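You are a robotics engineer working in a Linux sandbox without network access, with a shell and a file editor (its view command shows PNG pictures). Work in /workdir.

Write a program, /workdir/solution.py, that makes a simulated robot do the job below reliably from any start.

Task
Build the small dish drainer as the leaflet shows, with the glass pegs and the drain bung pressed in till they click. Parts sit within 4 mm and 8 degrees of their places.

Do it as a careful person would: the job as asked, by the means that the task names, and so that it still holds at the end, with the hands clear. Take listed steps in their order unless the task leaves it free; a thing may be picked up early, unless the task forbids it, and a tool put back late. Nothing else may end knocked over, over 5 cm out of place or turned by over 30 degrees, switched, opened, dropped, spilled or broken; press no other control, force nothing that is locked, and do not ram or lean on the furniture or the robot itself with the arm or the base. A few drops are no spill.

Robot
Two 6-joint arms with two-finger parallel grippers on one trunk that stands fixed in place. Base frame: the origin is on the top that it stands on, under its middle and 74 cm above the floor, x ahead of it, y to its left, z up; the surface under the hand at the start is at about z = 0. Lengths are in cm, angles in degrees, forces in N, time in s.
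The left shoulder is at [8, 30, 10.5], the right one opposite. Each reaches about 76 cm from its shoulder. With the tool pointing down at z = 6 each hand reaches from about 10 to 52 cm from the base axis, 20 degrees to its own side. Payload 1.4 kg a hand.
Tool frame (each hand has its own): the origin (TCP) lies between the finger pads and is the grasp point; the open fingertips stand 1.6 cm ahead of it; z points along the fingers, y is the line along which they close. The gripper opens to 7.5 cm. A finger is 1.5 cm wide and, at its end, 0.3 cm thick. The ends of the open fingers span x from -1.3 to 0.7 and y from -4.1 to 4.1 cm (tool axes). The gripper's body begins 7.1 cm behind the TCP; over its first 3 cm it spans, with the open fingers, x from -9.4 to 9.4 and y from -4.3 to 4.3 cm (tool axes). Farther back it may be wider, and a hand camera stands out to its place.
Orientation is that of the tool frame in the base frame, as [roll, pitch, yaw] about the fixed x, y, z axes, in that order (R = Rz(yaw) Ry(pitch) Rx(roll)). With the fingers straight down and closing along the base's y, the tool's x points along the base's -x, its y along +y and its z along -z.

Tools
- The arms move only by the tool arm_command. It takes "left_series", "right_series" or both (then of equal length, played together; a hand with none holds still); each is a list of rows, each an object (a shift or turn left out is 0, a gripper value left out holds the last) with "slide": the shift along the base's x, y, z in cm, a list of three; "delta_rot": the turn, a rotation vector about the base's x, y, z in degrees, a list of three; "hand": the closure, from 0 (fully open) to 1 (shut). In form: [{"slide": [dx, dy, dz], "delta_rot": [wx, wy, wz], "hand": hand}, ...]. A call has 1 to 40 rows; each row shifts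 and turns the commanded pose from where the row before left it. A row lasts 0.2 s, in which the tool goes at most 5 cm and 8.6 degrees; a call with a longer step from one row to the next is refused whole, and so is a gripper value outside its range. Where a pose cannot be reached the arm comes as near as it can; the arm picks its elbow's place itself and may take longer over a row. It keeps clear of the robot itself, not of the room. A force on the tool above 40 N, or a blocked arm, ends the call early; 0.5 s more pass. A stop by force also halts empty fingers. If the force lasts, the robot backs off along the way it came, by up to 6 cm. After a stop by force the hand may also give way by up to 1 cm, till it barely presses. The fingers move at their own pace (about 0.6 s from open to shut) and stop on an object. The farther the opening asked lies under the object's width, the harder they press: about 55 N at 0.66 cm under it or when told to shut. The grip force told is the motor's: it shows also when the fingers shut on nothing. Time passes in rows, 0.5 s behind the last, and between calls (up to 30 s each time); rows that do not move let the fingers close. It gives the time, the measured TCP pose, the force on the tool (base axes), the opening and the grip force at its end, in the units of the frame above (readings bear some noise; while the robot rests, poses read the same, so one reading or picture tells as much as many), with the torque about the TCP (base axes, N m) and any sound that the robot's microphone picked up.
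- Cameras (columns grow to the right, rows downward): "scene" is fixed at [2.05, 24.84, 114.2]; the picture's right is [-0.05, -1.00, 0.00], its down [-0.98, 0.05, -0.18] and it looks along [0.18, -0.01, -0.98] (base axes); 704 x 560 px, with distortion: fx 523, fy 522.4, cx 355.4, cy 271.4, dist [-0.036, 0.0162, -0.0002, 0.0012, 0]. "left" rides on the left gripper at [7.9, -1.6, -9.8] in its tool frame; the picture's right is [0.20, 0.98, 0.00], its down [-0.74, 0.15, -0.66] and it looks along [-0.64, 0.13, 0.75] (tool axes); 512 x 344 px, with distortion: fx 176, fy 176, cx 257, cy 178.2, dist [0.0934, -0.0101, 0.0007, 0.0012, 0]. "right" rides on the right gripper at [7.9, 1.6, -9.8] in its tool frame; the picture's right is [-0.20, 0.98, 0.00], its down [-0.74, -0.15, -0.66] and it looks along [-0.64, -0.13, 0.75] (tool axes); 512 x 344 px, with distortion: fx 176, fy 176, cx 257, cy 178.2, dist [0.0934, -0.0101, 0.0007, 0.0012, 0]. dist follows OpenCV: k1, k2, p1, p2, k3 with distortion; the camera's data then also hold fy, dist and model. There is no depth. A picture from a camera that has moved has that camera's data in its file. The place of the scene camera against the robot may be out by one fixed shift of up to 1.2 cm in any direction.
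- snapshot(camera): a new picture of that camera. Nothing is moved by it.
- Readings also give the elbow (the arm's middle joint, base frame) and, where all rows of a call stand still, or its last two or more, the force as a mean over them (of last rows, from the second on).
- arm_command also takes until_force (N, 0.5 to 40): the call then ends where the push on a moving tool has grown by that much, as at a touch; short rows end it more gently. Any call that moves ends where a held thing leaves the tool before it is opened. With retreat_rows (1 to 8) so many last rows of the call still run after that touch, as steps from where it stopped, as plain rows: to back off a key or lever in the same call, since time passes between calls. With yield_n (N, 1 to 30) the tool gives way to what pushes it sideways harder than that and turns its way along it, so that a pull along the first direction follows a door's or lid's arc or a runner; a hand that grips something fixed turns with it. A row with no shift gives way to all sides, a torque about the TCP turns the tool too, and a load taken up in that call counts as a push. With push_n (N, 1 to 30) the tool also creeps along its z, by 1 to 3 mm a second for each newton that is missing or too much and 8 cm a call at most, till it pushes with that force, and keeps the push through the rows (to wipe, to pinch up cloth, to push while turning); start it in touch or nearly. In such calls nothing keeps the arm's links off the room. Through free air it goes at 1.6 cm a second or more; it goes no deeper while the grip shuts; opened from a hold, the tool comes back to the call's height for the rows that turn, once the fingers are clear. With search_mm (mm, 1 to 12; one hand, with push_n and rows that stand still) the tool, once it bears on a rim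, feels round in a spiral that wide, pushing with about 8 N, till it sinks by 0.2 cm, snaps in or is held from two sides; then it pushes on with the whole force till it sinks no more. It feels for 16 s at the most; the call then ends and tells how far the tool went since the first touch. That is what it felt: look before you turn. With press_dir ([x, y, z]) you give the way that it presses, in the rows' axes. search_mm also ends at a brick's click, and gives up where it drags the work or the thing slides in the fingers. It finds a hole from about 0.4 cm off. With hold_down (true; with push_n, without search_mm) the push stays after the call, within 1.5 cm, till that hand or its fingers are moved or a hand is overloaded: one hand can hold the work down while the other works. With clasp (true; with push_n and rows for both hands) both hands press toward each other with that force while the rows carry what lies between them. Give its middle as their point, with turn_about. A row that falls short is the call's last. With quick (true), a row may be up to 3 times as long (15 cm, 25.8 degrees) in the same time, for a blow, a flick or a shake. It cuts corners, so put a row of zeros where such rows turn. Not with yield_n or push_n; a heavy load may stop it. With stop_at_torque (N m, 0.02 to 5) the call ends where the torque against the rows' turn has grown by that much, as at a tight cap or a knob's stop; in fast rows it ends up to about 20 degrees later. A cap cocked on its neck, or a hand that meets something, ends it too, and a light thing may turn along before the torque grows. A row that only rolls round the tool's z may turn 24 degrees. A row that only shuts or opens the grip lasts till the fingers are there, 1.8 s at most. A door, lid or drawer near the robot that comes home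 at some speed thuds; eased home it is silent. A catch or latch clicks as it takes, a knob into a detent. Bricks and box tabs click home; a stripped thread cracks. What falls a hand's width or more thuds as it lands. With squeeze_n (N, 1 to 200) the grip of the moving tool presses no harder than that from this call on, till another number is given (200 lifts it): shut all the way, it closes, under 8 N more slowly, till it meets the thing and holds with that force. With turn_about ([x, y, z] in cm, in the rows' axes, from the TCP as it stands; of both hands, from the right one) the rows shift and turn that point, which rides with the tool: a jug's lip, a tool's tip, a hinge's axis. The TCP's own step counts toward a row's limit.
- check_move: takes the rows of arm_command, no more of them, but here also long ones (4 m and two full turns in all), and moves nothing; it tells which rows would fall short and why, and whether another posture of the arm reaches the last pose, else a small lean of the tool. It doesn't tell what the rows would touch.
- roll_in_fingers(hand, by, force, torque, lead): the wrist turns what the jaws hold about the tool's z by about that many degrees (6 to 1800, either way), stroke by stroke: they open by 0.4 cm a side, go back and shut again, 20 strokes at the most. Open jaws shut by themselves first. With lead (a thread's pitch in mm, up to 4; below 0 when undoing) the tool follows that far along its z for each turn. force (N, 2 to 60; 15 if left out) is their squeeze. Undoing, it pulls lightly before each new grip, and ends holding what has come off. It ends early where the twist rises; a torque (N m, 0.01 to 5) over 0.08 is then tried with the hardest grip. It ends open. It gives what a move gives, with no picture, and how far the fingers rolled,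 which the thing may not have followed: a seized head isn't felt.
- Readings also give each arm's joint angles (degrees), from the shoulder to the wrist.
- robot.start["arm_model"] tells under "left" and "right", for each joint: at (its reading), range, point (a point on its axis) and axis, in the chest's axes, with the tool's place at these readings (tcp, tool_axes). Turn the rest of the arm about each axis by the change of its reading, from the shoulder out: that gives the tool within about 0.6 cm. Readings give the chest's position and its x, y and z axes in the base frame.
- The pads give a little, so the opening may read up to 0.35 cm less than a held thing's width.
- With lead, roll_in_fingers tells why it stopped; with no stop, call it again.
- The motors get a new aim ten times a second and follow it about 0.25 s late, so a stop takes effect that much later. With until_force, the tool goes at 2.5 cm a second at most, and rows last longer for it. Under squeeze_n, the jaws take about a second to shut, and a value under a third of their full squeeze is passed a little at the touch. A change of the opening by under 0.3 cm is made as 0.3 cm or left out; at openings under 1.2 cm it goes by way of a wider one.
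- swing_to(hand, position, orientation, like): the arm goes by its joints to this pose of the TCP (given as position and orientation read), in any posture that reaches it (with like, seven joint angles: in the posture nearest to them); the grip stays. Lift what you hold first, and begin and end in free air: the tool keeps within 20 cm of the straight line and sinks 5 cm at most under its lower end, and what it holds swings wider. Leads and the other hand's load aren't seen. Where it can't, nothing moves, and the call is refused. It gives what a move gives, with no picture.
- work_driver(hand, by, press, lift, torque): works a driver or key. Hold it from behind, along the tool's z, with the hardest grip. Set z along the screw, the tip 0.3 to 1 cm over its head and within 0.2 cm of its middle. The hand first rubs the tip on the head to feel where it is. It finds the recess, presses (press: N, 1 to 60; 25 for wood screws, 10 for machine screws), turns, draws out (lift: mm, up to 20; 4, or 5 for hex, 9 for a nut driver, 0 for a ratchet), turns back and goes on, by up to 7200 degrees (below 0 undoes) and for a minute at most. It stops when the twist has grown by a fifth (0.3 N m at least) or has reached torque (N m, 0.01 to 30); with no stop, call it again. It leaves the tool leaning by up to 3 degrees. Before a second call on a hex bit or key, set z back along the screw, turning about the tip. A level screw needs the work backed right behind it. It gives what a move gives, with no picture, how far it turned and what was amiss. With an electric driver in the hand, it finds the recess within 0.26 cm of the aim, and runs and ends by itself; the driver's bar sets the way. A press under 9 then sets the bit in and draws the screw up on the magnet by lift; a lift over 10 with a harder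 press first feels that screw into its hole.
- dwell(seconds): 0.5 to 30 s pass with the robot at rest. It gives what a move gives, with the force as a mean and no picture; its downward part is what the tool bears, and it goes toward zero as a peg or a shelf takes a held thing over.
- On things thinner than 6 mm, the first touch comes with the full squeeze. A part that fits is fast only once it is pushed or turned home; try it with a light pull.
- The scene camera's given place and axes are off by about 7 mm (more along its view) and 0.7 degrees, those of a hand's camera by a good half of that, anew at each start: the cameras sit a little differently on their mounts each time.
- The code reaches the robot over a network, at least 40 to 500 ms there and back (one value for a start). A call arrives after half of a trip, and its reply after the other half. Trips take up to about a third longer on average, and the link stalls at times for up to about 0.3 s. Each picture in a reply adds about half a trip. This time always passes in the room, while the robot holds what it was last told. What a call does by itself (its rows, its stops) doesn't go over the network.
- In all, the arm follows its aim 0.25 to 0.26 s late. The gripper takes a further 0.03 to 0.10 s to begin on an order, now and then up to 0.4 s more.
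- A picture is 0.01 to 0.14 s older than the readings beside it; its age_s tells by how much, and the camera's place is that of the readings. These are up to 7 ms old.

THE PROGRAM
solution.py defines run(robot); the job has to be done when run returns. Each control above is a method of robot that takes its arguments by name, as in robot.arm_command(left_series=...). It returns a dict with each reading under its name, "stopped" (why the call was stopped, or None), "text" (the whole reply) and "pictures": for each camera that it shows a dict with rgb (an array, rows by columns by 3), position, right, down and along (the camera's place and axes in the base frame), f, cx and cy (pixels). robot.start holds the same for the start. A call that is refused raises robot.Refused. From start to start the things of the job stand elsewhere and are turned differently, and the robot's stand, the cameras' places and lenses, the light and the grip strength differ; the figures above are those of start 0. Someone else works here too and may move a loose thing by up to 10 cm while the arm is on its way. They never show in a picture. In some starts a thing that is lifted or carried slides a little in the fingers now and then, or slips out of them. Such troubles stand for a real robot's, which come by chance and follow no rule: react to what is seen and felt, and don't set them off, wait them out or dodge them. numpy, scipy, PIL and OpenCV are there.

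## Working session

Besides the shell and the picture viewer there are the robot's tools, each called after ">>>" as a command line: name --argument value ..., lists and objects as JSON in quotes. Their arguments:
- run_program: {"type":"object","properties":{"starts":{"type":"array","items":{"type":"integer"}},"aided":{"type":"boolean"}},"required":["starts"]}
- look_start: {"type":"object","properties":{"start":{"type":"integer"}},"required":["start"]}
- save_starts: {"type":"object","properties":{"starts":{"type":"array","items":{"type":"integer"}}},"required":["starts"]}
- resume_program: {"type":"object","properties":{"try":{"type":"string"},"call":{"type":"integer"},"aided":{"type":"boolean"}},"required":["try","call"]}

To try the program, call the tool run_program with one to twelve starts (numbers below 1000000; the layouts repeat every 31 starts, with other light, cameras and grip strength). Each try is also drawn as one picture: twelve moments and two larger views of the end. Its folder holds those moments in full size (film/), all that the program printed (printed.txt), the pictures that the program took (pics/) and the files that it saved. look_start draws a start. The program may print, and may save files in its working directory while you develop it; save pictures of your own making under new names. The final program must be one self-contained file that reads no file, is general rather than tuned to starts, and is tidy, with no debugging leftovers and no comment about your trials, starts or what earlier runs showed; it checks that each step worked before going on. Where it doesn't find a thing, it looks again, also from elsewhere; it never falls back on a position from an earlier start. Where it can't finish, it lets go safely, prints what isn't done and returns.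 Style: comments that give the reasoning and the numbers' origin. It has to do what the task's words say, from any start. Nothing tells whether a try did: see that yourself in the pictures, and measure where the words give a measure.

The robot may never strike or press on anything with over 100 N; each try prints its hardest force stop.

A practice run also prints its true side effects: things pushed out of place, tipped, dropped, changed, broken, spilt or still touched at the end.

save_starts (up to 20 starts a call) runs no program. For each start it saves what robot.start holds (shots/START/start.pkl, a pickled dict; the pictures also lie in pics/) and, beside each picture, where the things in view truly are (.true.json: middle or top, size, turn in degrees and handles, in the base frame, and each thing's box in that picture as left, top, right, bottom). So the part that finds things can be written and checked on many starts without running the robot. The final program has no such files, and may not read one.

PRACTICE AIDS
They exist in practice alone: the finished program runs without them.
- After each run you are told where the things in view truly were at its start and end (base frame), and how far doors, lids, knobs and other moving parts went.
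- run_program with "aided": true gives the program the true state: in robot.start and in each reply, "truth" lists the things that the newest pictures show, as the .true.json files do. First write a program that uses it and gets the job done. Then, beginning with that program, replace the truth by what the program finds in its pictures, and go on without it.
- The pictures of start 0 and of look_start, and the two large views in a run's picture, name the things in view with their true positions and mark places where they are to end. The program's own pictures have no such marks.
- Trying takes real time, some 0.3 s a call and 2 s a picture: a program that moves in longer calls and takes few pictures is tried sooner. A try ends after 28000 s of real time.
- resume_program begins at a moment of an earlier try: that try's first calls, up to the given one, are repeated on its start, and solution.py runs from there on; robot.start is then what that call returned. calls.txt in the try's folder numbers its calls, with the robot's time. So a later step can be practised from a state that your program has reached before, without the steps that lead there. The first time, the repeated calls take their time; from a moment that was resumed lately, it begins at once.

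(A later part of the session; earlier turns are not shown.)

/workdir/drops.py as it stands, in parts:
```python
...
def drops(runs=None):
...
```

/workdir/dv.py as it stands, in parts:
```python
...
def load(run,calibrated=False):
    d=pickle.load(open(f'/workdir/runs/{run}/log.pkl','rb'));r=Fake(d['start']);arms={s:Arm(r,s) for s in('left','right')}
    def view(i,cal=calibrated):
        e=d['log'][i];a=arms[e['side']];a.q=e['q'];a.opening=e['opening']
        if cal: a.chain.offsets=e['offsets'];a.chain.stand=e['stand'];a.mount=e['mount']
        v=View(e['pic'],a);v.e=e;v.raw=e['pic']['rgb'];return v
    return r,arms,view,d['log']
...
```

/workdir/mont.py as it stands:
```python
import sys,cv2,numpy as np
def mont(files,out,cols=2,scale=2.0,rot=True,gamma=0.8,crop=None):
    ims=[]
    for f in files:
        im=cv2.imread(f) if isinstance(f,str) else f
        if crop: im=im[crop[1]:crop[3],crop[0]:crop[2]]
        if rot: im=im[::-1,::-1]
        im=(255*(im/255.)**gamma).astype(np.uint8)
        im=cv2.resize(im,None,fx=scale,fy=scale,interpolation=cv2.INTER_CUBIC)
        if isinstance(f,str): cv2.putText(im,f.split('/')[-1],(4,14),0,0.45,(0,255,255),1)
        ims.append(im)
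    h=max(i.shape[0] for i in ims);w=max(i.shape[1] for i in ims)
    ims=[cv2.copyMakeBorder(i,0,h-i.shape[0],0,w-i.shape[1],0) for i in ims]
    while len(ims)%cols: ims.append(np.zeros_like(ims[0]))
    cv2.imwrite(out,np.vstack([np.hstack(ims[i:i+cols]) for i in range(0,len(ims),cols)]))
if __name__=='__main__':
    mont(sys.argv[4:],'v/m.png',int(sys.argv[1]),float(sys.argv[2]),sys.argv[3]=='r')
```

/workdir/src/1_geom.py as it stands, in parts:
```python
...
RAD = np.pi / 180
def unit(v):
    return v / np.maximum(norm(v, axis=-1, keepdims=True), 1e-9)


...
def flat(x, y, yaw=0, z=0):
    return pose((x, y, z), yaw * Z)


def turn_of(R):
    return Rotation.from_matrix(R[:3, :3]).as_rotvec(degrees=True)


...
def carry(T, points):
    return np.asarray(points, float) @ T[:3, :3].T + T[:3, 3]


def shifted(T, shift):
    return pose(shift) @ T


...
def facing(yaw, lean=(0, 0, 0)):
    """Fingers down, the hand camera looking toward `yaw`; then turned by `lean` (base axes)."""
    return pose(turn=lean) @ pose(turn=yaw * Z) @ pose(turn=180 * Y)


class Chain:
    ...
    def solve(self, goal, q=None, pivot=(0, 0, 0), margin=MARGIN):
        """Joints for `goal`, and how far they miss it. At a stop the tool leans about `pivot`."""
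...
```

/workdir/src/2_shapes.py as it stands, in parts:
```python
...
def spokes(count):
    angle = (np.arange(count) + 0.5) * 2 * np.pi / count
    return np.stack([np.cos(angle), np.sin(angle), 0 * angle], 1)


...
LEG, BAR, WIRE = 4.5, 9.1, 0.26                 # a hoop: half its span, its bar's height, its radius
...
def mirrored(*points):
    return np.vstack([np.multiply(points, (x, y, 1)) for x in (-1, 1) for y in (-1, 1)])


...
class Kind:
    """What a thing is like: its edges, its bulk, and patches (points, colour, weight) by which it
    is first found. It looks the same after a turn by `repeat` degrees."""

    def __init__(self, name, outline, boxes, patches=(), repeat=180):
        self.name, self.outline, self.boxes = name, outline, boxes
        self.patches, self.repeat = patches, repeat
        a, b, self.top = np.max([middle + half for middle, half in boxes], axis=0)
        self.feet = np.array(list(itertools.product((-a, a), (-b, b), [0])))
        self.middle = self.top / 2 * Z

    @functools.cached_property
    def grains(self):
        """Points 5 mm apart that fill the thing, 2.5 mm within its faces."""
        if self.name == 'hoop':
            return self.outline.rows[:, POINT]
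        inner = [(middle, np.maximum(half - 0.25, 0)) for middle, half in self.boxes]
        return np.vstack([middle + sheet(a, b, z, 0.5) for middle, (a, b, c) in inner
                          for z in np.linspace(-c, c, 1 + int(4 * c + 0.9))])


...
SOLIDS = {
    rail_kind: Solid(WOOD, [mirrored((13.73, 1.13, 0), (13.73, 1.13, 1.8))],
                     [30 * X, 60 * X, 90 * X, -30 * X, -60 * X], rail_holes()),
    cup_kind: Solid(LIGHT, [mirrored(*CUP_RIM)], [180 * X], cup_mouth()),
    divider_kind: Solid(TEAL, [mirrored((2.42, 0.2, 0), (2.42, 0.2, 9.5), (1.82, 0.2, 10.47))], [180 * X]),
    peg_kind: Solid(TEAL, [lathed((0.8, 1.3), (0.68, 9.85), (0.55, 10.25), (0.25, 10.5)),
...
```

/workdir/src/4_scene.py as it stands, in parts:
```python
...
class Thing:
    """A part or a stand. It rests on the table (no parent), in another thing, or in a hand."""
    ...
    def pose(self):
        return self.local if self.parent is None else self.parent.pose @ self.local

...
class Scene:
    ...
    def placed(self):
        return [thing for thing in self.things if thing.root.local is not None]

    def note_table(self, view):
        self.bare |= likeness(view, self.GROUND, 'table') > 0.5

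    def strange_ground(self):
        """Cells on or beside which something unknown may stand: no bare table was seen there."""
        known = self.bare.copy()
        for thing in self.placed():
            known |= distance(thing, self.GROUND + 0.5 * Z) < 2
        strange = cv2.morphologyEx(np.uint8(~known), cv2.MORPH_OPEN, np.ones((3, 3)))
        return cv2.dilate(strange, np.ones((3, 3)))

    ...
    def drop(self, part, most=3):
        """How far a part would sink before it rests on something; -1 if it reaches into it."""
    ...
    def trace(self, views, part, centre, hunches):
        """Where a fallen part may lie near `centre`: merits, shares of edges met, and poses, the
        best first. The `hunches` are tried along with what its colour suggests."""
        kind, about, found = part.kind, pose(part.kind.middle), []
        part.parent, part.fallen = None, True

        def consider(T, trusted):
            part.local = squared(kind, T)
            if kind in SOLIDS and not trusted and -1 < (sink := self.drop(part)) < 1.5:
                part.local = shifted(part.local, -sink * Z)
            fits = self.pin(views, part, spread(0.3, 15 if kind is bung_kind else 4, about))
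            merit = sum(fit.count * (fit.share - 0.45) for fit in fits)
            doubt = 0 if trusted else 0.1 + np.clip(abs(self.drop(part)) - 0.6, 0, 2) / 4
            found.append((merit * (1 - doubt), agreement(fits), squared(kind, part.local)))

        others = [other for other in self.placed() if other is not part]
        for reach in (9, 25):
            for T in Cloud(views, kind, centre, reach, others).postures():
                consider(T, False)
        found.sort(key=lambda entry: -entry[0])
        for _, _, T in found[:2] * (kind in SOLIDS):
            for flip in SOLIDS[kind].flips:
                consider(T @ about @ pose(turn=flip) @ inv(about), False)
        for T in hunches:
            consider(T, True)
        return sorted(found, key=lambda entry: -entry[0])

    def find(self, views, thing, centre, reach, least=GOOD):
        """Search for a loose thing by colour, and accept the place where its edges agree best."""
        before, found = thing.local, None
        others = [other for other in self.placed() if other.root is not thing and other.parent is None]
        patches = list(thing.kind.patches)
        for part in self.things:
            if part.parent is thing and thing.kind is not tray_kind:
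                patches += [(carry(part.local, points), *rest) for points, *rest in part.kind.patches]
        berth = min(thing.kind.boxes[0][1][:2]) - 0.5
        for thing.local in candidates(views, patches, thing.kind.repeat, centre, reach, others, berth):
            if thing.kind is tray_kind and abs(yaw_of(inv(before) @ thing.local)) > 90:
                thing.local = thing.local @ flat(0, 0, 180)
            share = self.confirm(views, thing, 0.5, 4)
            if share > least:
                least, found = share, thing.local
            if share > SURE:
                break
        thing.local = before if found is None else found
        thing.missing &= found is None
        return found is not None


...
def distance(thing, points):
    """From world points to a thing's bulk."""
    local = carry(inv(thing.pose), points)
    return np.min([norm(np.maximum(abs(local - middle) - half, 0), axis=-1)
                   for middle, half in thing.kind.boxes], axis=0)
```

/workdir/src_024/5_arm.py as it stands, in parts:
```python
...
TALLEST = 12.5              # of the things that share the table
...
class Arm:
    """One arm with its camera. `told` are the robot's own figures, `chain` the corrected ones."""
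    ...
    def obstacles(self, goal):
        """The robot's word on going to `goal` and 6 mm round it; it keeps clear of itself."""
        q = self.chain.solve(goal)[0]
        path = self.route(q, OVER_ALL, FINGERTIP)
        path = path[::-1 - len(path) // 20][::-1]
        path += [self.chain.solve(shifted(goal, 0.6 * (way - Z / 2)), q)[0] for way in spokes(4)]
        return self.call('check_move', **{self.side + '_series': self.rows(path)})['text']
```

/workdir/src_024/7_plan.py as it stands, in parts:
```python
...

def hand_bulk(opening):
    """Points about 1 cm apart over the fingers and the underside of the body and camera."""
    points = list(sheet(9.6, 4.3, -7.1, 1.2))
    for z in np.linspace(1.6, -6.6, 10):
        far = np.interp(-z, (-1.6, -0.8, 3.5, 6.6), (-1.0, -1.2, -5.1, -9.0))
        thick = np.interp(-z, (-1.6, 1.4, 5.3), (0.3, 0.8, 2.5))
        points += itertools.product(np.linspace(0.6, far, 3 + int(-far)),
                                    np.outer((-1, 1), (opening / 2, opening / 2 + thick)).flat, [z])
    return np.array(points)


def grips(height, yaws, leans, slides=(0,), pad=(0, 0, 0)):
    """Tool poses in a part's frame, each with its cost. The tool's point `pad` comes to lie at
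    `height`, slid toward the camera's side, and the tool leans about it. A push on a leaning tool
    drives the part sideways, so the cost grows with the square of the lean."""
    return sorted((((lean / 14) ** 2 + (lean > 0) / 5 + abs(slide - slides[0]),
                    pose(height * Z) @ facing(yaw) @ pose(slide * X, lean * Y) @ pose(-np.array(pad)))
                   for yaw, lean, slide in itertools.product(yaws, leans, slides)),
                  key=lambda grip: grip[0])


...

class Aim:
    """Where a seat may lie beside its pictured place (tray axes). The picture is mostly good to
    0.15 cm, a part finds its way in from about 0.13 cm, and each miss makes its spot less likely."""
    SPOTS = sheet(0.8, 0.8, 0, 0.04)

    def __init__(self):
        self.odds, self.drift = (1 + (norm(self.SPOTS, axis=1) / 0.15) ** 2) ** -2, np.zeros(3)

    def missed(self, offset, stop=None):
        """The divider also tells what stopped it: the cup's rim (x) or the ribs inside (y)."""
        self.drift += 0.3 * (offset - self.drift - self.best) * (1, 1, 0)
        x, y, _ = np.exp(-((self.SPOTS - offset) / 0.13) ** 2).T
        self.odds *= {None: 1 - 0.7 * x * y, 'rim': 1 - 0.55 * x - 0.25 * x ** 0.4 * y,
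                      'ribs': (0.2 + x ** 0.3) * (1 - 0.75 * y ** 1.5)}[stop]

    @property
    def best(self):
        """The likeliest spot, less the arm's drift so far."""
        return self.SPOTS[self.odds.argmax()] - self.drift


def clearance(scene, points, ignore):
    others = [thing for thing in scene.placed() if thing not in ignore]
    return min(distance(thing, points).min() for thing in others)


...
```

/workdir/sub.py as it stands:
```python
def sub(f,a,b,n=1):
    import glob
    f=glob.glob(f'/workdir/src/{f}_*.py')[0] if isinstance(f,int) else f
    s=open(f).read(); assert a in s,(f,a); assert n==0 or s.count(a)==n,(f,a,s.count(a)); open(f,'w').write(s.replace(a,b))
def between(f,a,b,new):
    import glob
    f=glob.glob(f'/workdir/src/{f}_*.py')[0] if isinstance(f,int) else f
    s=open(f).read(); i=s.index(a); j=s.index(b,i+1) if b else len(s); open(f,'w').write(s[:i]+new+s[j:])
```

View /workdir/v/m.png

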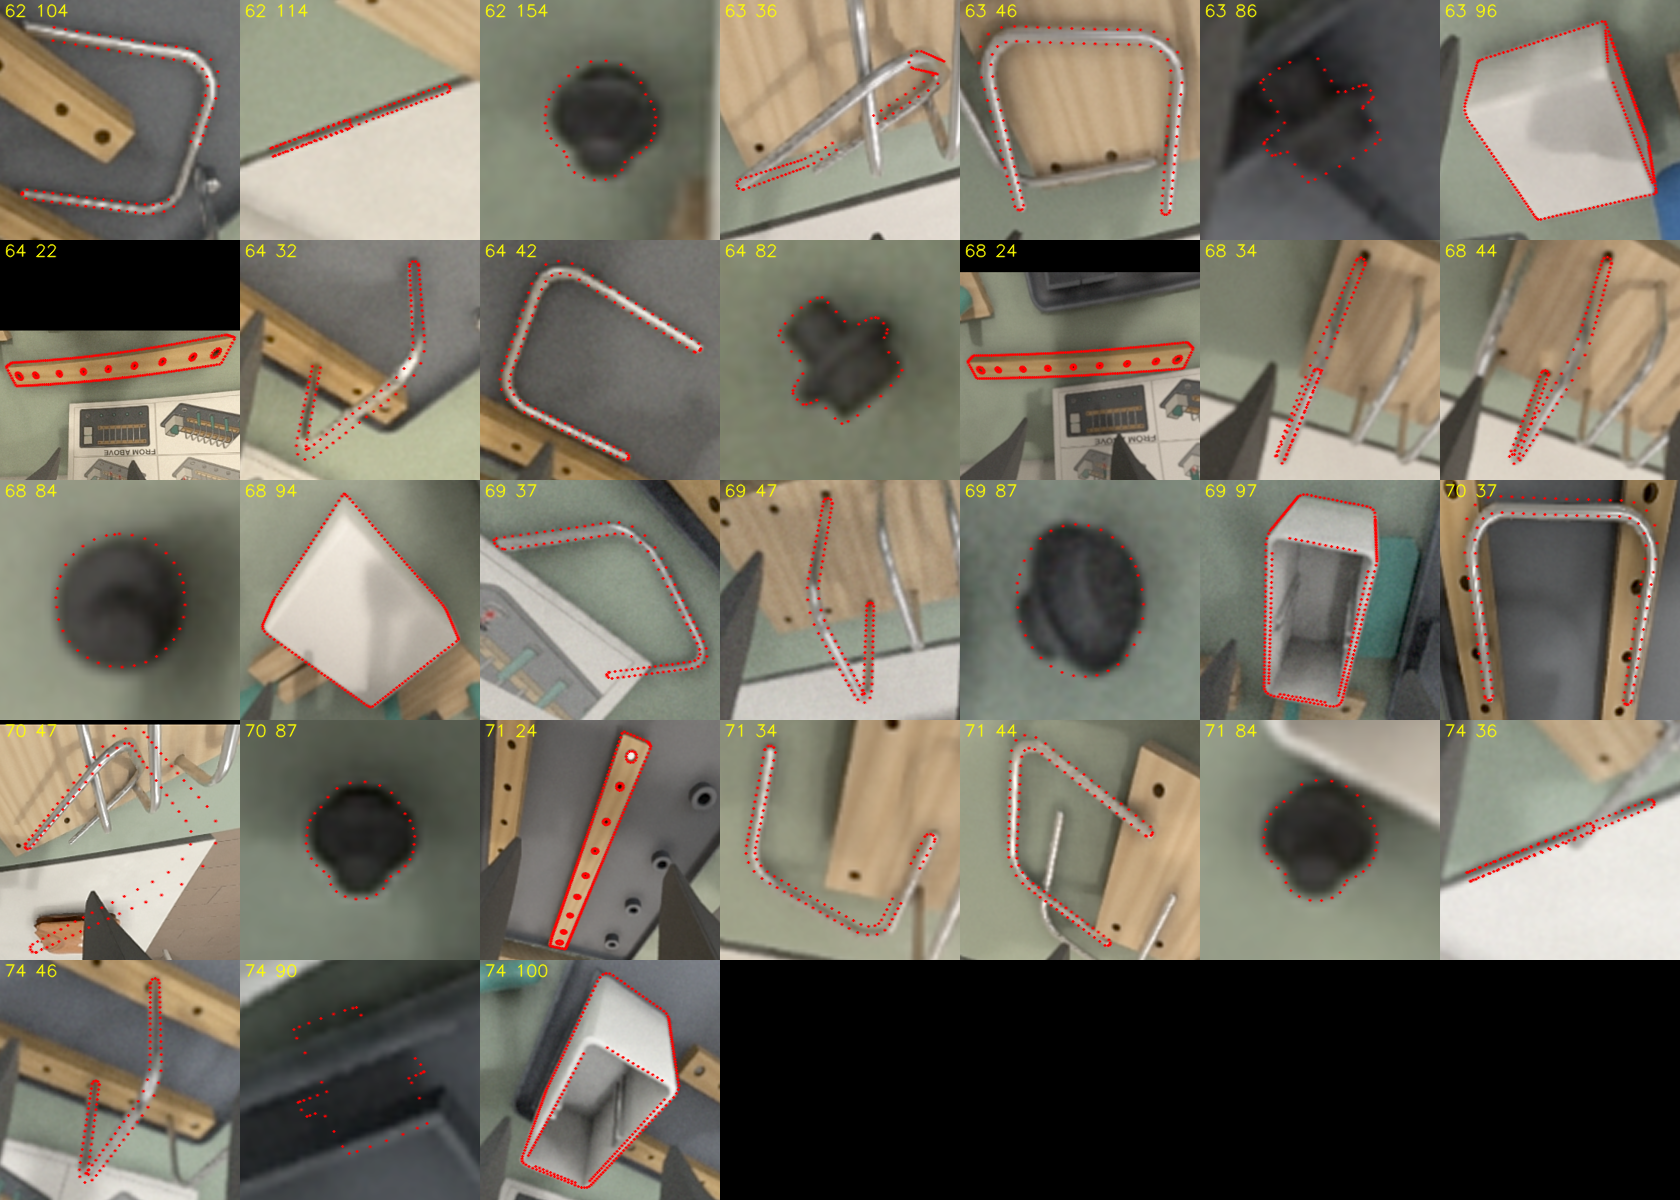

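```bash
cd /workdir; python3 - <<'E'
from sub import *
sub(4,'''            merit = sum(fit.count * (fit.share - 0.45) for fit in fits)
''','''            # Seen edge-on, a hoop looks like any straight line.
            open_ = [kind is not hoop_kind or min(1, 3 * abs(unit(fit.pose[:3, 3]) @ fit.pose[:3, 1]))
                     for fit in fits]
            merit = np.dot(open_, [fit.count * (fit.share - 0.45) for fit in fits])
''')
between(4,"        found.sort(key=lambda entry: -entry[0])\n        for _, _, T","    def find(self",'''        for _, _, T in leading(2) * (kind in SOLIDS):
            for flip in SOLIDS[kind].flips:
                consider(T @ about @ pose(turn=flip) @ inv(about))
        for _, _, T in leading(6):
            consider(T)
        for T in hunches:
            consider(T, trusted=True)
        return leading(20)

''')
sub(4,"        def consider(T, trusted):","        def leading(count):\n            return sorted(found, key=lambda entry: -entry[0])[:count]\n\n        def consider(T, trusted=False):")
sub(4,"consider(T, False)","consider(T)")

# ---------- plan
between(7,'def grips(','class Aim:','''class Grip:
    """A tool `pose` in a part's frame, the `width` between the pads there, and the `opening` on
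    the way in and out. A `rough` grip serves to move a part, but not to seat it."""

    def __init__(self, cost, pose, width, opening, rough=False):
        self.cost, self.pose, self.width, self.opening, self.rough = cost, pose, width, opening, rough

    def way(self, tool):
        """The direction in which the open fingers leave."""
        return -tool[:3, 2] if self.rough else Z


def grips(width, opening, height, yaws, leans, slides=(0,), pad=(0, 0, 0)):
    """The tool's point `pad` comes to lie at `height`, slid toward the camera's side, and the tool
    leans about it. A push on a leaning tool drives the part sideways, so the cost grows with the
    square of the lean."""
    return [Grip((lean / 14) ** 2 + (lean > 0) / 5 + abs(slide - slides[0]),
                 pose(height * Z) @ facing(yaw) @ pose(slide * X, lean * Y) @ pose(-np.array(pad)),
                 width, opening) for yaw, lean, slide in itertools.product(yaws, leans, slides)]


class Handling:
    """A part's `grips`, and the `lift` that frees it from where it stands. Over its seat it meets
    the rim at height `entry` and is guided from `inside` down. It is home when it looks less than
    `proud` high or, without that, when it clicks. A `stiff` part can be rubbed over the rim till it
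    drops in."""

    def __init__(self, grips, lift, entry, inside, proud=-np.inf, stiff=False):
        self.grips, self.lift = sorted(grips, key=lambda grip: grip.cost), lift
        self.entry, self.inside, self.proud, self.stiff = entry, inside, proud, stiff
        self.clicks = proud < 0


ROUND = range(0, 360, 20)
LEANS = (0, -6, -12, -18, -25, -32, -40, -50, 10, 20)     # below 0 is outward, which eases the wrist
HANDLING = {
    rail_kind: Handling(grips(2.2, 3.4, 0.45, (0, 180), (0, 10, -10, 20, -20), (0, 2, -2, 4, -4), 1.6 * Z),
                        2.5, 1.5, 0.8, 0.35, stiff=True),
    # A hoop held by its bar would roll; its bent shoulder lies flat between the pads.
    hoop_kind: Handling(grips(0.5, 2.2, 8.66, (0, 180), LEANS, [4.06], (-0.55, 0, -0.55)),
                        3.2, 1.65, 0.85, 0.7),
    cup_kind: Handling(grips(5.6, 7.3, 6.2, (90, 270), LEANS, (0, 1.5, -1.5)),
                       2.0, 1.15, 0.6, 0.45, stiff=True),
    divider_kind: Handling(grips(0.4, 2.6, 8.7, (0, 180), LEANS, pad=0.5 * Z),
                           2.4, 8.15, 6.5, 0.45),
    peg_kind: Handling(grips(1.4, 3.2, 9.0, ROUND, LEANS, pad=0.4 * Z),
                       1.8, 1.3, 0.85),
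    # Opened less wide than the bung's flange, the fingertips cannot get down beside it.
    bung_kind: Handling(grips(1.4, 2.4, 1.55, ROUND, (0, -10, 10, -20), pad=1.6 * Z)
                        + grips(1.4, 2.4, 1.7, ROUND, (-30, -40), pad=1.6 * Z),
                        2.0, 0.8, 0.55, stiff=True)}

# Where a fallen part can be pinched, the best first: a point, the line along which the pads close
# (for the hoop, that of its wire), and the width.
PINCHES = {
    rail_kind: [((x, 0, 0.9), *across) for x in (0, 3, -3, 6, -6) for across in ((Y, 2.2), (Z, 1.8))],
    hoop_kind: [((x, 0, z), Z, 0.5) for z in (6.3, 4, 1.5) for x in (-LEG, LEG)]
    + [((x, 0, BAR), X, 0.5) for x in (0, -2, 2)],
    cup_kind: [((0, y, z), X, 5.6) for y, z in ((0, 5), (-3.5, 6), (3.5, 6), (0, 1.5))]
    + [((x, y, 7.2), Y, 0.3) for x in (0, -1, 1) for y in (-5.35, 5.35)]
    + [((x, y, 7.2), X, 0.3) for x in (-2.65, 2.65) for y in (-3, 3)],
    divider_kind: [((x, 0, z), *across) for z in (7.5, 5, 2)
                   for x, across in ((0, (X, 4.85)), (-1.2, (Y, 0.4)), (1.2, (Y, 0.4)))],
    peg_kind: [((0, 0, z), Y, 1.5) for z in (7.5, 5.5, 3)],
    bung_kind: [((0, 0, 1.1), Y, 2.75)]}

# The turns (about a level axis) with which a part can be let go on the table, the best first.
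# After the first group it stands or topples upright; after the second it lies ready to be righted.
POSTURES = {
    rail_kind: ([0 * X, 30 * X, -30 * X, 38 * X, -38 * X], [90 * X]),
    hoop_kind: ([0 * X], [90 * X, -90 * X]),
    cup_kind: ([0 * X], [90 * X, -90 * X, 90 * Y, -90 * Y]),
    divider_kind: ([0 * X], [90 * X, -90 * X]),
    peg_kind: ([0 * X], [90 * Y, -90 * Y]),
    bung_kind: ([tilt * Y for tilt in (0, -15, -30, -42, -55)], [-70 * Y, -119 * Y])}


def upright(T):
    return T[2, 2] > np.cos(15 * RAD)


def resting(kind, turn):
    """The pose of a part that touches the table, turned so, with its middle over the origin."""
    T = pose(turn=turn) @ pose(-kind.middle)
    surface = np.vstack(SOLIDS[kind].pieces) if kind in SOLIDS else mirrored((4.8, WIRE, 0), (4.8, WIRE, 9.4))
    return shifted(T, -carry(T, surface)[:, 2].min() * Z)


def pinches(kind, T):
    """Rough grips on a part at pose `T`. The pads close level, the tool leans about that line by as
    much as the table lets it, and the fingertip's lower corner passes the point by `depth`."""
    found = []
    for rank, (point, line, width) in enumerate(PINCHES[kind]):
        line = T[:3, :3] @ line
        closing = np.cross(Z, line) if kind is hoop_kind else line
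        if norm(closing[:2]) < (0.5 if kind is hoop_kind else 0.9):
            continue
        closing = unit(closing)
        down = unit(closing[2] * closing - Z)
        for side, lean, depth in itertools.product((-1, 1), (0, 18, -18, 34, -34, 40, -40), (1, 0.55, 0.12, -0.3)):
            if depth > 0 or kind is rail_kind:
                level = pose(turn=turn_of(np.c_[np.cross(side * closing, down), side * closing, down]))
                corner = np.array([-0.2 - 0.8 * np.clip(lean / 18, -1, 1), 0, 1.62])
                tool = shifted(level @ pose(depth * Z, lean * Y) @ pose(-corner), carry(T, point))
                found.append(Grip(0.3 * rank + 1.5 * (1 - depth) + (lean / 40) ** 2, inv(T) @ tool,
                                  width, min(7.5, width + 1.8), rough=True))
    return found


''')
between(7,'def clearance(',None,'''class Planner:
    """Chooses the arm, the grip and the pose in which a part is let go. `arms` come with a cost,
    the working one first. Grips that have `failed` on this part count against themselves."""

    def __init__(self, scene, arms, part, failed):
        self.scene, self.arms, self.part, self.failed = scene, arms, part, failed
        self.others = [thing for thing in scene.placed() if thing is not part]
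        self.strange, self.known = scene.strange_ground(), {}

    def room(self, points):
        """From each point to the nearest other thing; distant things are not worked out."""
        middle = points.mean(0)
        reach = norm(points - middle, axis=1).max() + 3
        return np.min([np.full(len(points), 3.0)] + [distance(thing, points) for thing in self.others
                                                     if distance(thing, middle) < reach], axis=0)

    def on_strange_ground(self, points):
        i, j, _ = (points[points[:, 2] < TALLEST] - self.scene.GROUND[0, 0]).round().astype(int).T
        return self.strange[i, j].sum()

    def crowding(self, place, grip):
        """What speaks against the hand's being where it holds the part so at `place`."""
        T, bulk = place @ grip.pose, hand_bulk(grip.opening)
        points = carry(T, bulk)
        if points[:, 2].min() < 0 or T[2, 2] > -0.5:
            return np.inf
        room = np.minimum(self.room(points), self.room(points + 2 * grip.way(T)))
        if grip.rough:      # these fingertips have to come close to whatever the part lies on
            own = distance(Thing(self.part.kind, None, place), points)
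            room = np.minimum(room, points[:, 2]) * (own > 0)
            room += (room > 0.02) * np.clip(bulk[:, 2] / 2 + 0.1, 0, 0.8)
        return np.inf if room.min() <= 0.1 else 8 * max(0, 1 - room.min()) + 0.15 * self.on_strange_ground(points)

    @staticmethod
    def key(arm, T):
        return arm, (T.round(3) + 0).tobytes()

    def strain(self, arm, place, grip, rise):
        """What speaks against holding the part so at `place` and `rise` above it."""
        T = place @ grip.pose
        if self.key(arm, T) not in self.known:
            inward = T[:3, 2] @ unit((arm.shoulder - T[:3, 3]) * (1, 1, 0))
            cost = self.crowding(place, grip) if inward < 0.6 else np.inf
            if cost < np.inf:
                q, miss = arm.chain.solve(T)
                tilt = arm.chain.solve(shifted(T, rise * Z), q, inv(grip.pose)[:3, 3])[1]
                cost += (q[5] / 90) ** 4 + 6 * tilt if miss < 0.05 and tilt < 1.2 else np.inf
            self.known[self.key(arm, T)] = cost
        return self.known[self.key(arm, T)]

    def choose(self, grips, finish, limit=np.inf):
        """The best arm, grip and goal, or None. `finish` gives the best goal for an arm and a grip,
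        and its cost, provided that this is below a bound."""
        part = self.part
        while True:
            best = (limit,)
            for (extra, arm), grip in itertools.product(self.arms, grips):
                cost = extra + grip.cost + 0.7 * sum(np.allclose(old.pose, grip.pose, atol=0.15) for old in self.failed)
                if cost < best[0]:
                    cost += self.strain(arm, part.pose, grip, HANDLING[part.kind].lift)
                if cost < best[0]:
                    rest, goal = finish(arm, grip, best[0] - cost)
                    if cost + rest < best[0]:
                        best = cost + rest, arm, grip, goal
            if len(best) == 1:
                return None
            _, arm, grip, goal = best
            # The working arm would fold away for the other one, so it does not count against that.
            bar = 'would meet' if arm is self.arms[0][1] else "would meet the robot's body"
            barred = [T for T in (part.pose @ grip.pose, goal @ grip.pose) if bar in arm.obstacles(T)]
            if not barred:
                say(' plan %.1f' % best[0], arm.side, 'grip %.1f' % grip.cost, 'axis', (part.pose @ grip.pose)[:3, 2], 'to', goal[:3, 3], goal[:3, 2], (goal @ grip.pose)[:3, 2]) if grip.rough else 0  #D
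                return arm, grip, goal
            say(' BARRED', arm.side, barred[0][:3, 3], barred[0][:3, 2])  #D
            self.known.update((self.key(arm, T), np.inf) for T in barred)

    def to_seat(self, seat):
        """Straight into the seat, whichever way round suits best."""
        kind, how = self.part.kind, HANDLING[self.part.kind]
        goals = [seat @ flat(0, 0, yaw) for yaw in range(0, 360, max(20, kind.repeat))]

        def finish(arm, grip, _):
            return min(((self.strain(arm, goal, grip, how.entry + 0.5), goal) for goal in goals),
                       key=lambda option: option[0])

        return self.choose(how.grips, finish) if upright(self.part.pose) else None

    def spots(self, arms):
        """Places on the bare table that these arms reach, with a cost for being cramped."""
        ground = self.scene.GROUND
        taken = (self.strange > 0) | (self.room(ground.reshape(-1, 3) + 0.5 * Z) < 1).reshape(self.strange.shape)
        cost = 10 / np.clip(cv2.distanceTransform(np.uint8(~taken), cv2.DIST_L2, 3), 0.1, 8)
        for arm in arms:
            cost += np.maximum(abs(norm((ground - arm.shoulder)[..., :2], axis=-1) - 35) - 7, 0) / 4
        spots = []
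        while len(spots) < 10 and cost.min() < 7:
            spots.append((cost.min(), ground.reshape(-1, 3)[cost.argmin()]))
            cost[norm(ground - spots[-1][1], axis=-1) < 7] = np.inf
        return spots

    def to_table(self, seat):
        """Onto the bare table: upright if that can be done, or else lying so that it can."""
        part, kind = self.part, self.part.kind
        nearest = min((arm for _, arm in self.arms), key=lambda arm: norm(arm.shoulder - seat[:3, 3]))
        spots = {arm: self.spots({arm, nearest}) for _, arm in self.arms}
        standing, lying = ([resting(kind, turn) for turn in turns] for turns in POSTURES[kind])

        def above_table(T, grip):
            tool = T @ grip.pose
            return tool[2, 2] < -0.5 and carry(tool, hand_bulk(grip.opening))[:, 2].min() > 0

        @functools.cache
        def options(arm, lies):
            """Goals with their cost, which includes that of the next grip on the part."""
            found = []
            for rank, T in enumerate(lying if lies else standing):
                after, nexts = (T, [grip for grip in pinches(kind, T) if above_table(T, grip)
                                    and any(above_table(up, grip) for up in standing)]
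                                ) if lies else (standing[0], HANDLING[kind].grips)
                nexts = sorted(nexts, key=lambda grip: grip.cost)[:8]
                for (cost, spot), yaw in itertools.product(spots[arm], range(0, 360, 30)):
                    frame = flat(*spot[:2], yaw)
                    points = carry(frame @ T, kind.grains[::7])
                    if nexts and self.room(points).min() > 1.5 and not self.on_strange_ground(points):
                        found.append((cost + 0.5 * rank * (not lies), frame @ T, frame @ after, nexts, T))
            return sorted(found, key=lambda option: option[0])

        def finish(arm, grip, bound, lies):
            best = (bound, None)
            allowed = [T for T in (lying if lies else standing) if above_table(T, grip)]
            for cost, goal, after, nexts, T in options(arm, lies) if allowed else ():
                if cost + 0.5 < best[0] and any(T is ok for ok in allowed):
                    cost += self.strain(arm, goal, grip, 3)
                    if cost + 0.5 < best[0]:
                        cost += min(grip.cost + self.strain(nearest, after, grip, 3) for grip in nexts)
                        best = min(best, (cost, goal), key=lambda option: option[0])
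            return (np.inf, None) if best[1] is None else best

        grips = HANDLING[kind].grips if upright(part.pose) else pinches(kind, part.pose)
        grips = sorted(grips, key=lambda grip: grip.cost)
        return (self.choose(grips, functools.partial(finish, lies=False), 16)
                or self.choose(grips, functools.partial(finish, lies=True), 30))

    def way_out(self, grip):
        """The shifts that free the part: straight up, or first sideways from under something."""
        part = self.part
        points = np.vstack([carry(part.pose, part.kind.grains[::3]),
                            carry(part.pose @ grip.pose, hand_bulk(grip.width))[::2]])

        def snags(slide):
            steps = [0.8 * Z + share * slide for share in np.linspace(0, 1, 1 + int(2 * norm(slide)))]
            steps += [steps[-1] + up * Z for up in np.arange(0.5, 12, 0.5)]
            return sum((self.room(points + step) < 0.3).any() for step in steps) + 0.2 * norm(slide)

        slide = min([0 * X] + [length * way for length in (3, 6, 10) for way in spokes(12)], key=snags)
        return [0.8 * Z, slide, 4 * Z]
''')
sub(7,'def hand_bulk(opening):','@functools.cache\ndef hand_bulk(opening):')
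E
cat > trel.py <<'E'
from drops import *
import time,os
def say(*a,**k): print(*a,**k)
import dv; dv.say=say
Arm.obstacles=lambda s,g:''
kinds=sys.argv[1].split(',')
cache=pickle.load(open('trel.pkl','rb')) if os.path.exists('trel.pkl') else {}
for d in drops():
    if d['name'] not in kinds: continue
    part,scene,views=d['part'],d['scene'],d['views'];k=(d['run'],d['i'])
    if k not in cache:
        cache[k]=scene.trace(views,part,d['centre'],[shifted(part.pose,-scene.drop(part,20)*Z)])[0][2];pickle.dump(cache,open('trel.pkl','wb'))
    part.local=cache[k];s=scene.drop(part)
    if abs(s)<.8: part.local=shifted(part.local,-s*Z)
    if upright(part.pose): continue
    r,arms,view,L=load(d['run'],True)
    for i in list(range(11))+list(range(d['i'],d['i']+7)):
        v=view(i);v.arm.table=views[0].arm.table;scene.note_table(v)
    t0=time.time();print(d['run'][-2:],d['i'],d['name'],carry(part.pose,part.kind.middle),'z',part.pose[:3,2],end=' ')
    P=Planner(scene,[(0,arms['left']),(3.5,arms['right'])],part,[])
    res=P.to_table(flat(28,30));t1=time.time()
    print('    %.0fs'%(t1-t0),res and P.way_out(res[1])[1],'%.0fs'%(time.time()-t1),flush=True)
E
timeout 560 python3 trel.py hoop,peg,bung,cup,divider
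```

```text
62 104 hoop [30.21 42.78  0.82] z [-0.48  0.88 -0.02]     1s None 0s
62 114 hoop [30.25 42.7   0.84] z [-0.48  0.88  0.  ]     1s None 0s
62 124 divider [ 30.22 -13.9    2.47] z [ 0.42 -0.91 -0.01]     2s None 0s
63 36 hoop [47.48 45.27  4.69] z [-0.  1.  0.]     4s None 0s
63 46 hoop [29.93 65.72  3.64] z [-0.33 -0.94 -0.08]  plan 4.3 left grip 2.6 axis [ 0.21  0.61 -0.77] to [ 3. 57.  0.] [0. 0. 1.] [-0.81 -0.   -0.58]
    2s [0. 0. 0.] 1s
63 56 divider [27.67  5.29  0.33] z [-0.01 -1.   -0.02]     0s None 0s
63 66 peg [22.73 39.11  3.27] z [ 0.99 -0.14  0.04]  plan 4.7 left grip 1.7 axis [-0.55  0.08 -0.83] to [-3. 65.  0.] [0. 0. 1.] [ 0.    0.81 -0.59]
    1s [0. 0. 0.] 1s
63 86 bung [23.11 13.53  2.2 ] z [-0.02 -0.89 -0.47]  plan 7.4 left grip 1.5 axis [-0.01 -0.31 -0.95] to [ 0.55 60.95  1.82] [-0.44 -0.76 -0.48] [-0.14 -0.25 -0.96]
    4s [0. 0. 0.] 1s
63 96 cup [16.47 -5.46  2.99] z [0.99 0.15 0.  ]  plan 3.7 left grip 2.2 axis [-0.55 -0.09 -0.83] to [ 10. -11.   0.] [0. 0. 1.] [-0.41 -0.72 -0.56]
    1s [0. 0. 0.] 1s
64 42 hoop [27.59 34.84  1.19] z [ 0.05 -1.   -0.01]  plan 3.9 left grip 2.0 axis [-0.03  0.56 -0.83] to [-3. 58.  0.] [0. 0. 1.] [ 0.01  0.84 -0.55]
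    1s [0. 0. 0.] 1s
64 52 divider [29.39 24.58  3.99] z [ 0.02  0.99 -0.15]  plan 3.0 left grip 1.3 axis [-0.01 -0.64 -0.77] to [-4. 64.  0.] [0. 0. 1.] [-0.43  0.74 -0.52]
    1s [0. 0. 0.] 1s
64 82 bung [ 9.63 -6.58  1.15] z [-0.38 -0.78 -0.5 ]  plan 10.0 right grip 2.3 axis [ 0.28  0.58 -0.77] to [18.02 -4.    0.8 ] [-0.82  0.    0.57] [-0.42  0.   -0.91]
    2s [0. 0. 0.] 1s
68 54 divider [ 22.33 -12.81   2.54] z [-0.23 -0.97 -0.06]     2s None 0s
68 64 peg [18.48 34.46  2.54] z [-0.93 -0.31  0.2 ]  plan 4.1 left grip 1.4 axis [-0.53 -0.18 -0.83] to [-1.65 62.59  0.78] [ 0.5  -0.87  0.  ] [ 0.19 -0.33 -0.92]
    4s [0. 0. 0.] 1s
68 94 cup [24.42  2.45  2.78] z [ 0.06 -1.   -0.01]  plan 7.9 right grip 2.2 axis [-0.03  0.64 -0.77] to [14.  2.  0.] [0. 0. 1.] [-0.67  0.39 -0.63]
    1s [-2.12  2.12  0.  ] 1s
69 37 hoop [45.56 41.62  0.46] z [-0.86  0.51 -0.04]  plan 8.3 left grip 3.1 axis [ 0.  0. -1.] to [  6.3  -11.     0.26] [ 1. -0.  0.] [ 0.04 -0.01 -1.  ]
    6s [0. 0. 0.] 1s
69 57 divider [22.88  9.44  1.36] z [-0.99  0.13  0.04]     0s None 0s
70 37 hoop [29.78 37.63  2.95] z [-0.04 -1.   -0.01]  plan 4.1 left grip 2.0 axis [ 0.02  0.56 -0.83] to [-2. 58.  0.] [0. 0. 1.] [-0.    0.83 -0.55]
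    2s [0. 0. 0.] 1s
70 47 hoop [19.64 63.93 14.41] z [-0.76 -0.65  0.02]  plan 3.8 left grip 0.7 axis [ 0.43  0.36 -0.83] to [  8. -12.   0.] [0. 0. 1.] [-0.77 -0.28 -0.58]
    2s [0. 0. 0.] 1s
70 57 divider [ 27.07 -15.48   2.72] z [-0.07 -1.    0.01]     2s None 0s
70 67 peg [16.33 27.28  2.46] z [-0.99  0.04  0.16]  plan 4.8 left grip 1.5 axis [-0.31  0.01 -0.95] to [-2.65 64.59  0.78] [ 0.5  -0.87  0.  ] [ 0.07 -0.13 -0.99]
    3s [0. 0. 0.] 1s
71 34 hoop [36.5  64.72  1.32] z [ 0.12  0.99 -0.05]  plan 8.8 left grip 3.3 axis [ 0.31 -0.04 -0.95] to [ 9.07 69.35  0.26] [-0.87 -0.5   0.  ] [-0.33  0.48 -0.81]
    5s [2.9  0.78 0.  ] 1s
71 44 hoop [39.14 61.07  2.04] z [ 0.94 -0.1  -0.34]  plan 14.8 left grip 1.8 axis [ 0.31 -0.03 -0.95] to [ 9.07 50.65  0.26] [-0.87  0.5   0.  ] [-0.57  0.24 -0.79]
    5s [0. 0. 0.] 1s
71 54 divider [42.92 -8.89  0.39] z [ 0.72  0.7  -0.01]  plan 16.3 right grip 1.5 axis [ 0.2   0.24 -0.95] to [  4.45 -12.62   0.2 ] [0.87 0.5  0.  ] [ 0.27  0.16 -0.95]
    1s [0. 0. 0.] 1s
71 74 peg [23.16 24.58  2.48] z [ 0.88 -0.44  0.17]  plan 2.6 left grip 1.3 axis [-0.5   0.25 -0.83] to [ 2. 60.  0.] [0. 0. 1.] [-0.    0.72 -0.69]
    1s [0. 0. 0.] 1s
74 36 hoop [47.23 68.77  3.61] z [ 1.   -0.05  0.04]     6s None 0s
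74 56 divider [ 31.14 -11.8    1.16] z [-0.03  0.99  0.11]  plan 26.6 right grip 2.9 axis [ 0.14  0.56 -0.82] to [ 8.25 12.    0.2 ] [-1.  0.  0.] [-0.47 -0.   -0.88]
    2s [0. 0. 0.] 1s
74 66 peg [28.95  1.69  1.66] z [-0.52  0.84 -0.15]  plan 8.6 left grip 1.0 axis [-0.  0. -1.] to [ 20.3  -11.     0.78] [-1.  0.  0.] [-0.15 -0.   -0.99]
    1s [0. 0. 0.] 1s
74 76 peg [28.99  1.59  1.65] z [-0.5   0.85 -0.15]  plan 7.5 left grip 1.0 axis [ 0. -0. -1.] to [ 20.3  -11.     0.78] [-1.  0.  0.] [-0.15  0.   -0.99]
    2s [0. 0. 0.] 1s
74 90 bung [25.57  8.35  1.46] z [-0.1  -0.92 -0.37]  plan 5.9 left grip 2.0 axis [-0.06 -0.56 -0.83] to [ 2.05 58.45  1.82] [ 0.76  0.44 -0.48] [ 0.39  0.22 -0.89]
    1s [0. 0. 0.] 1s
```

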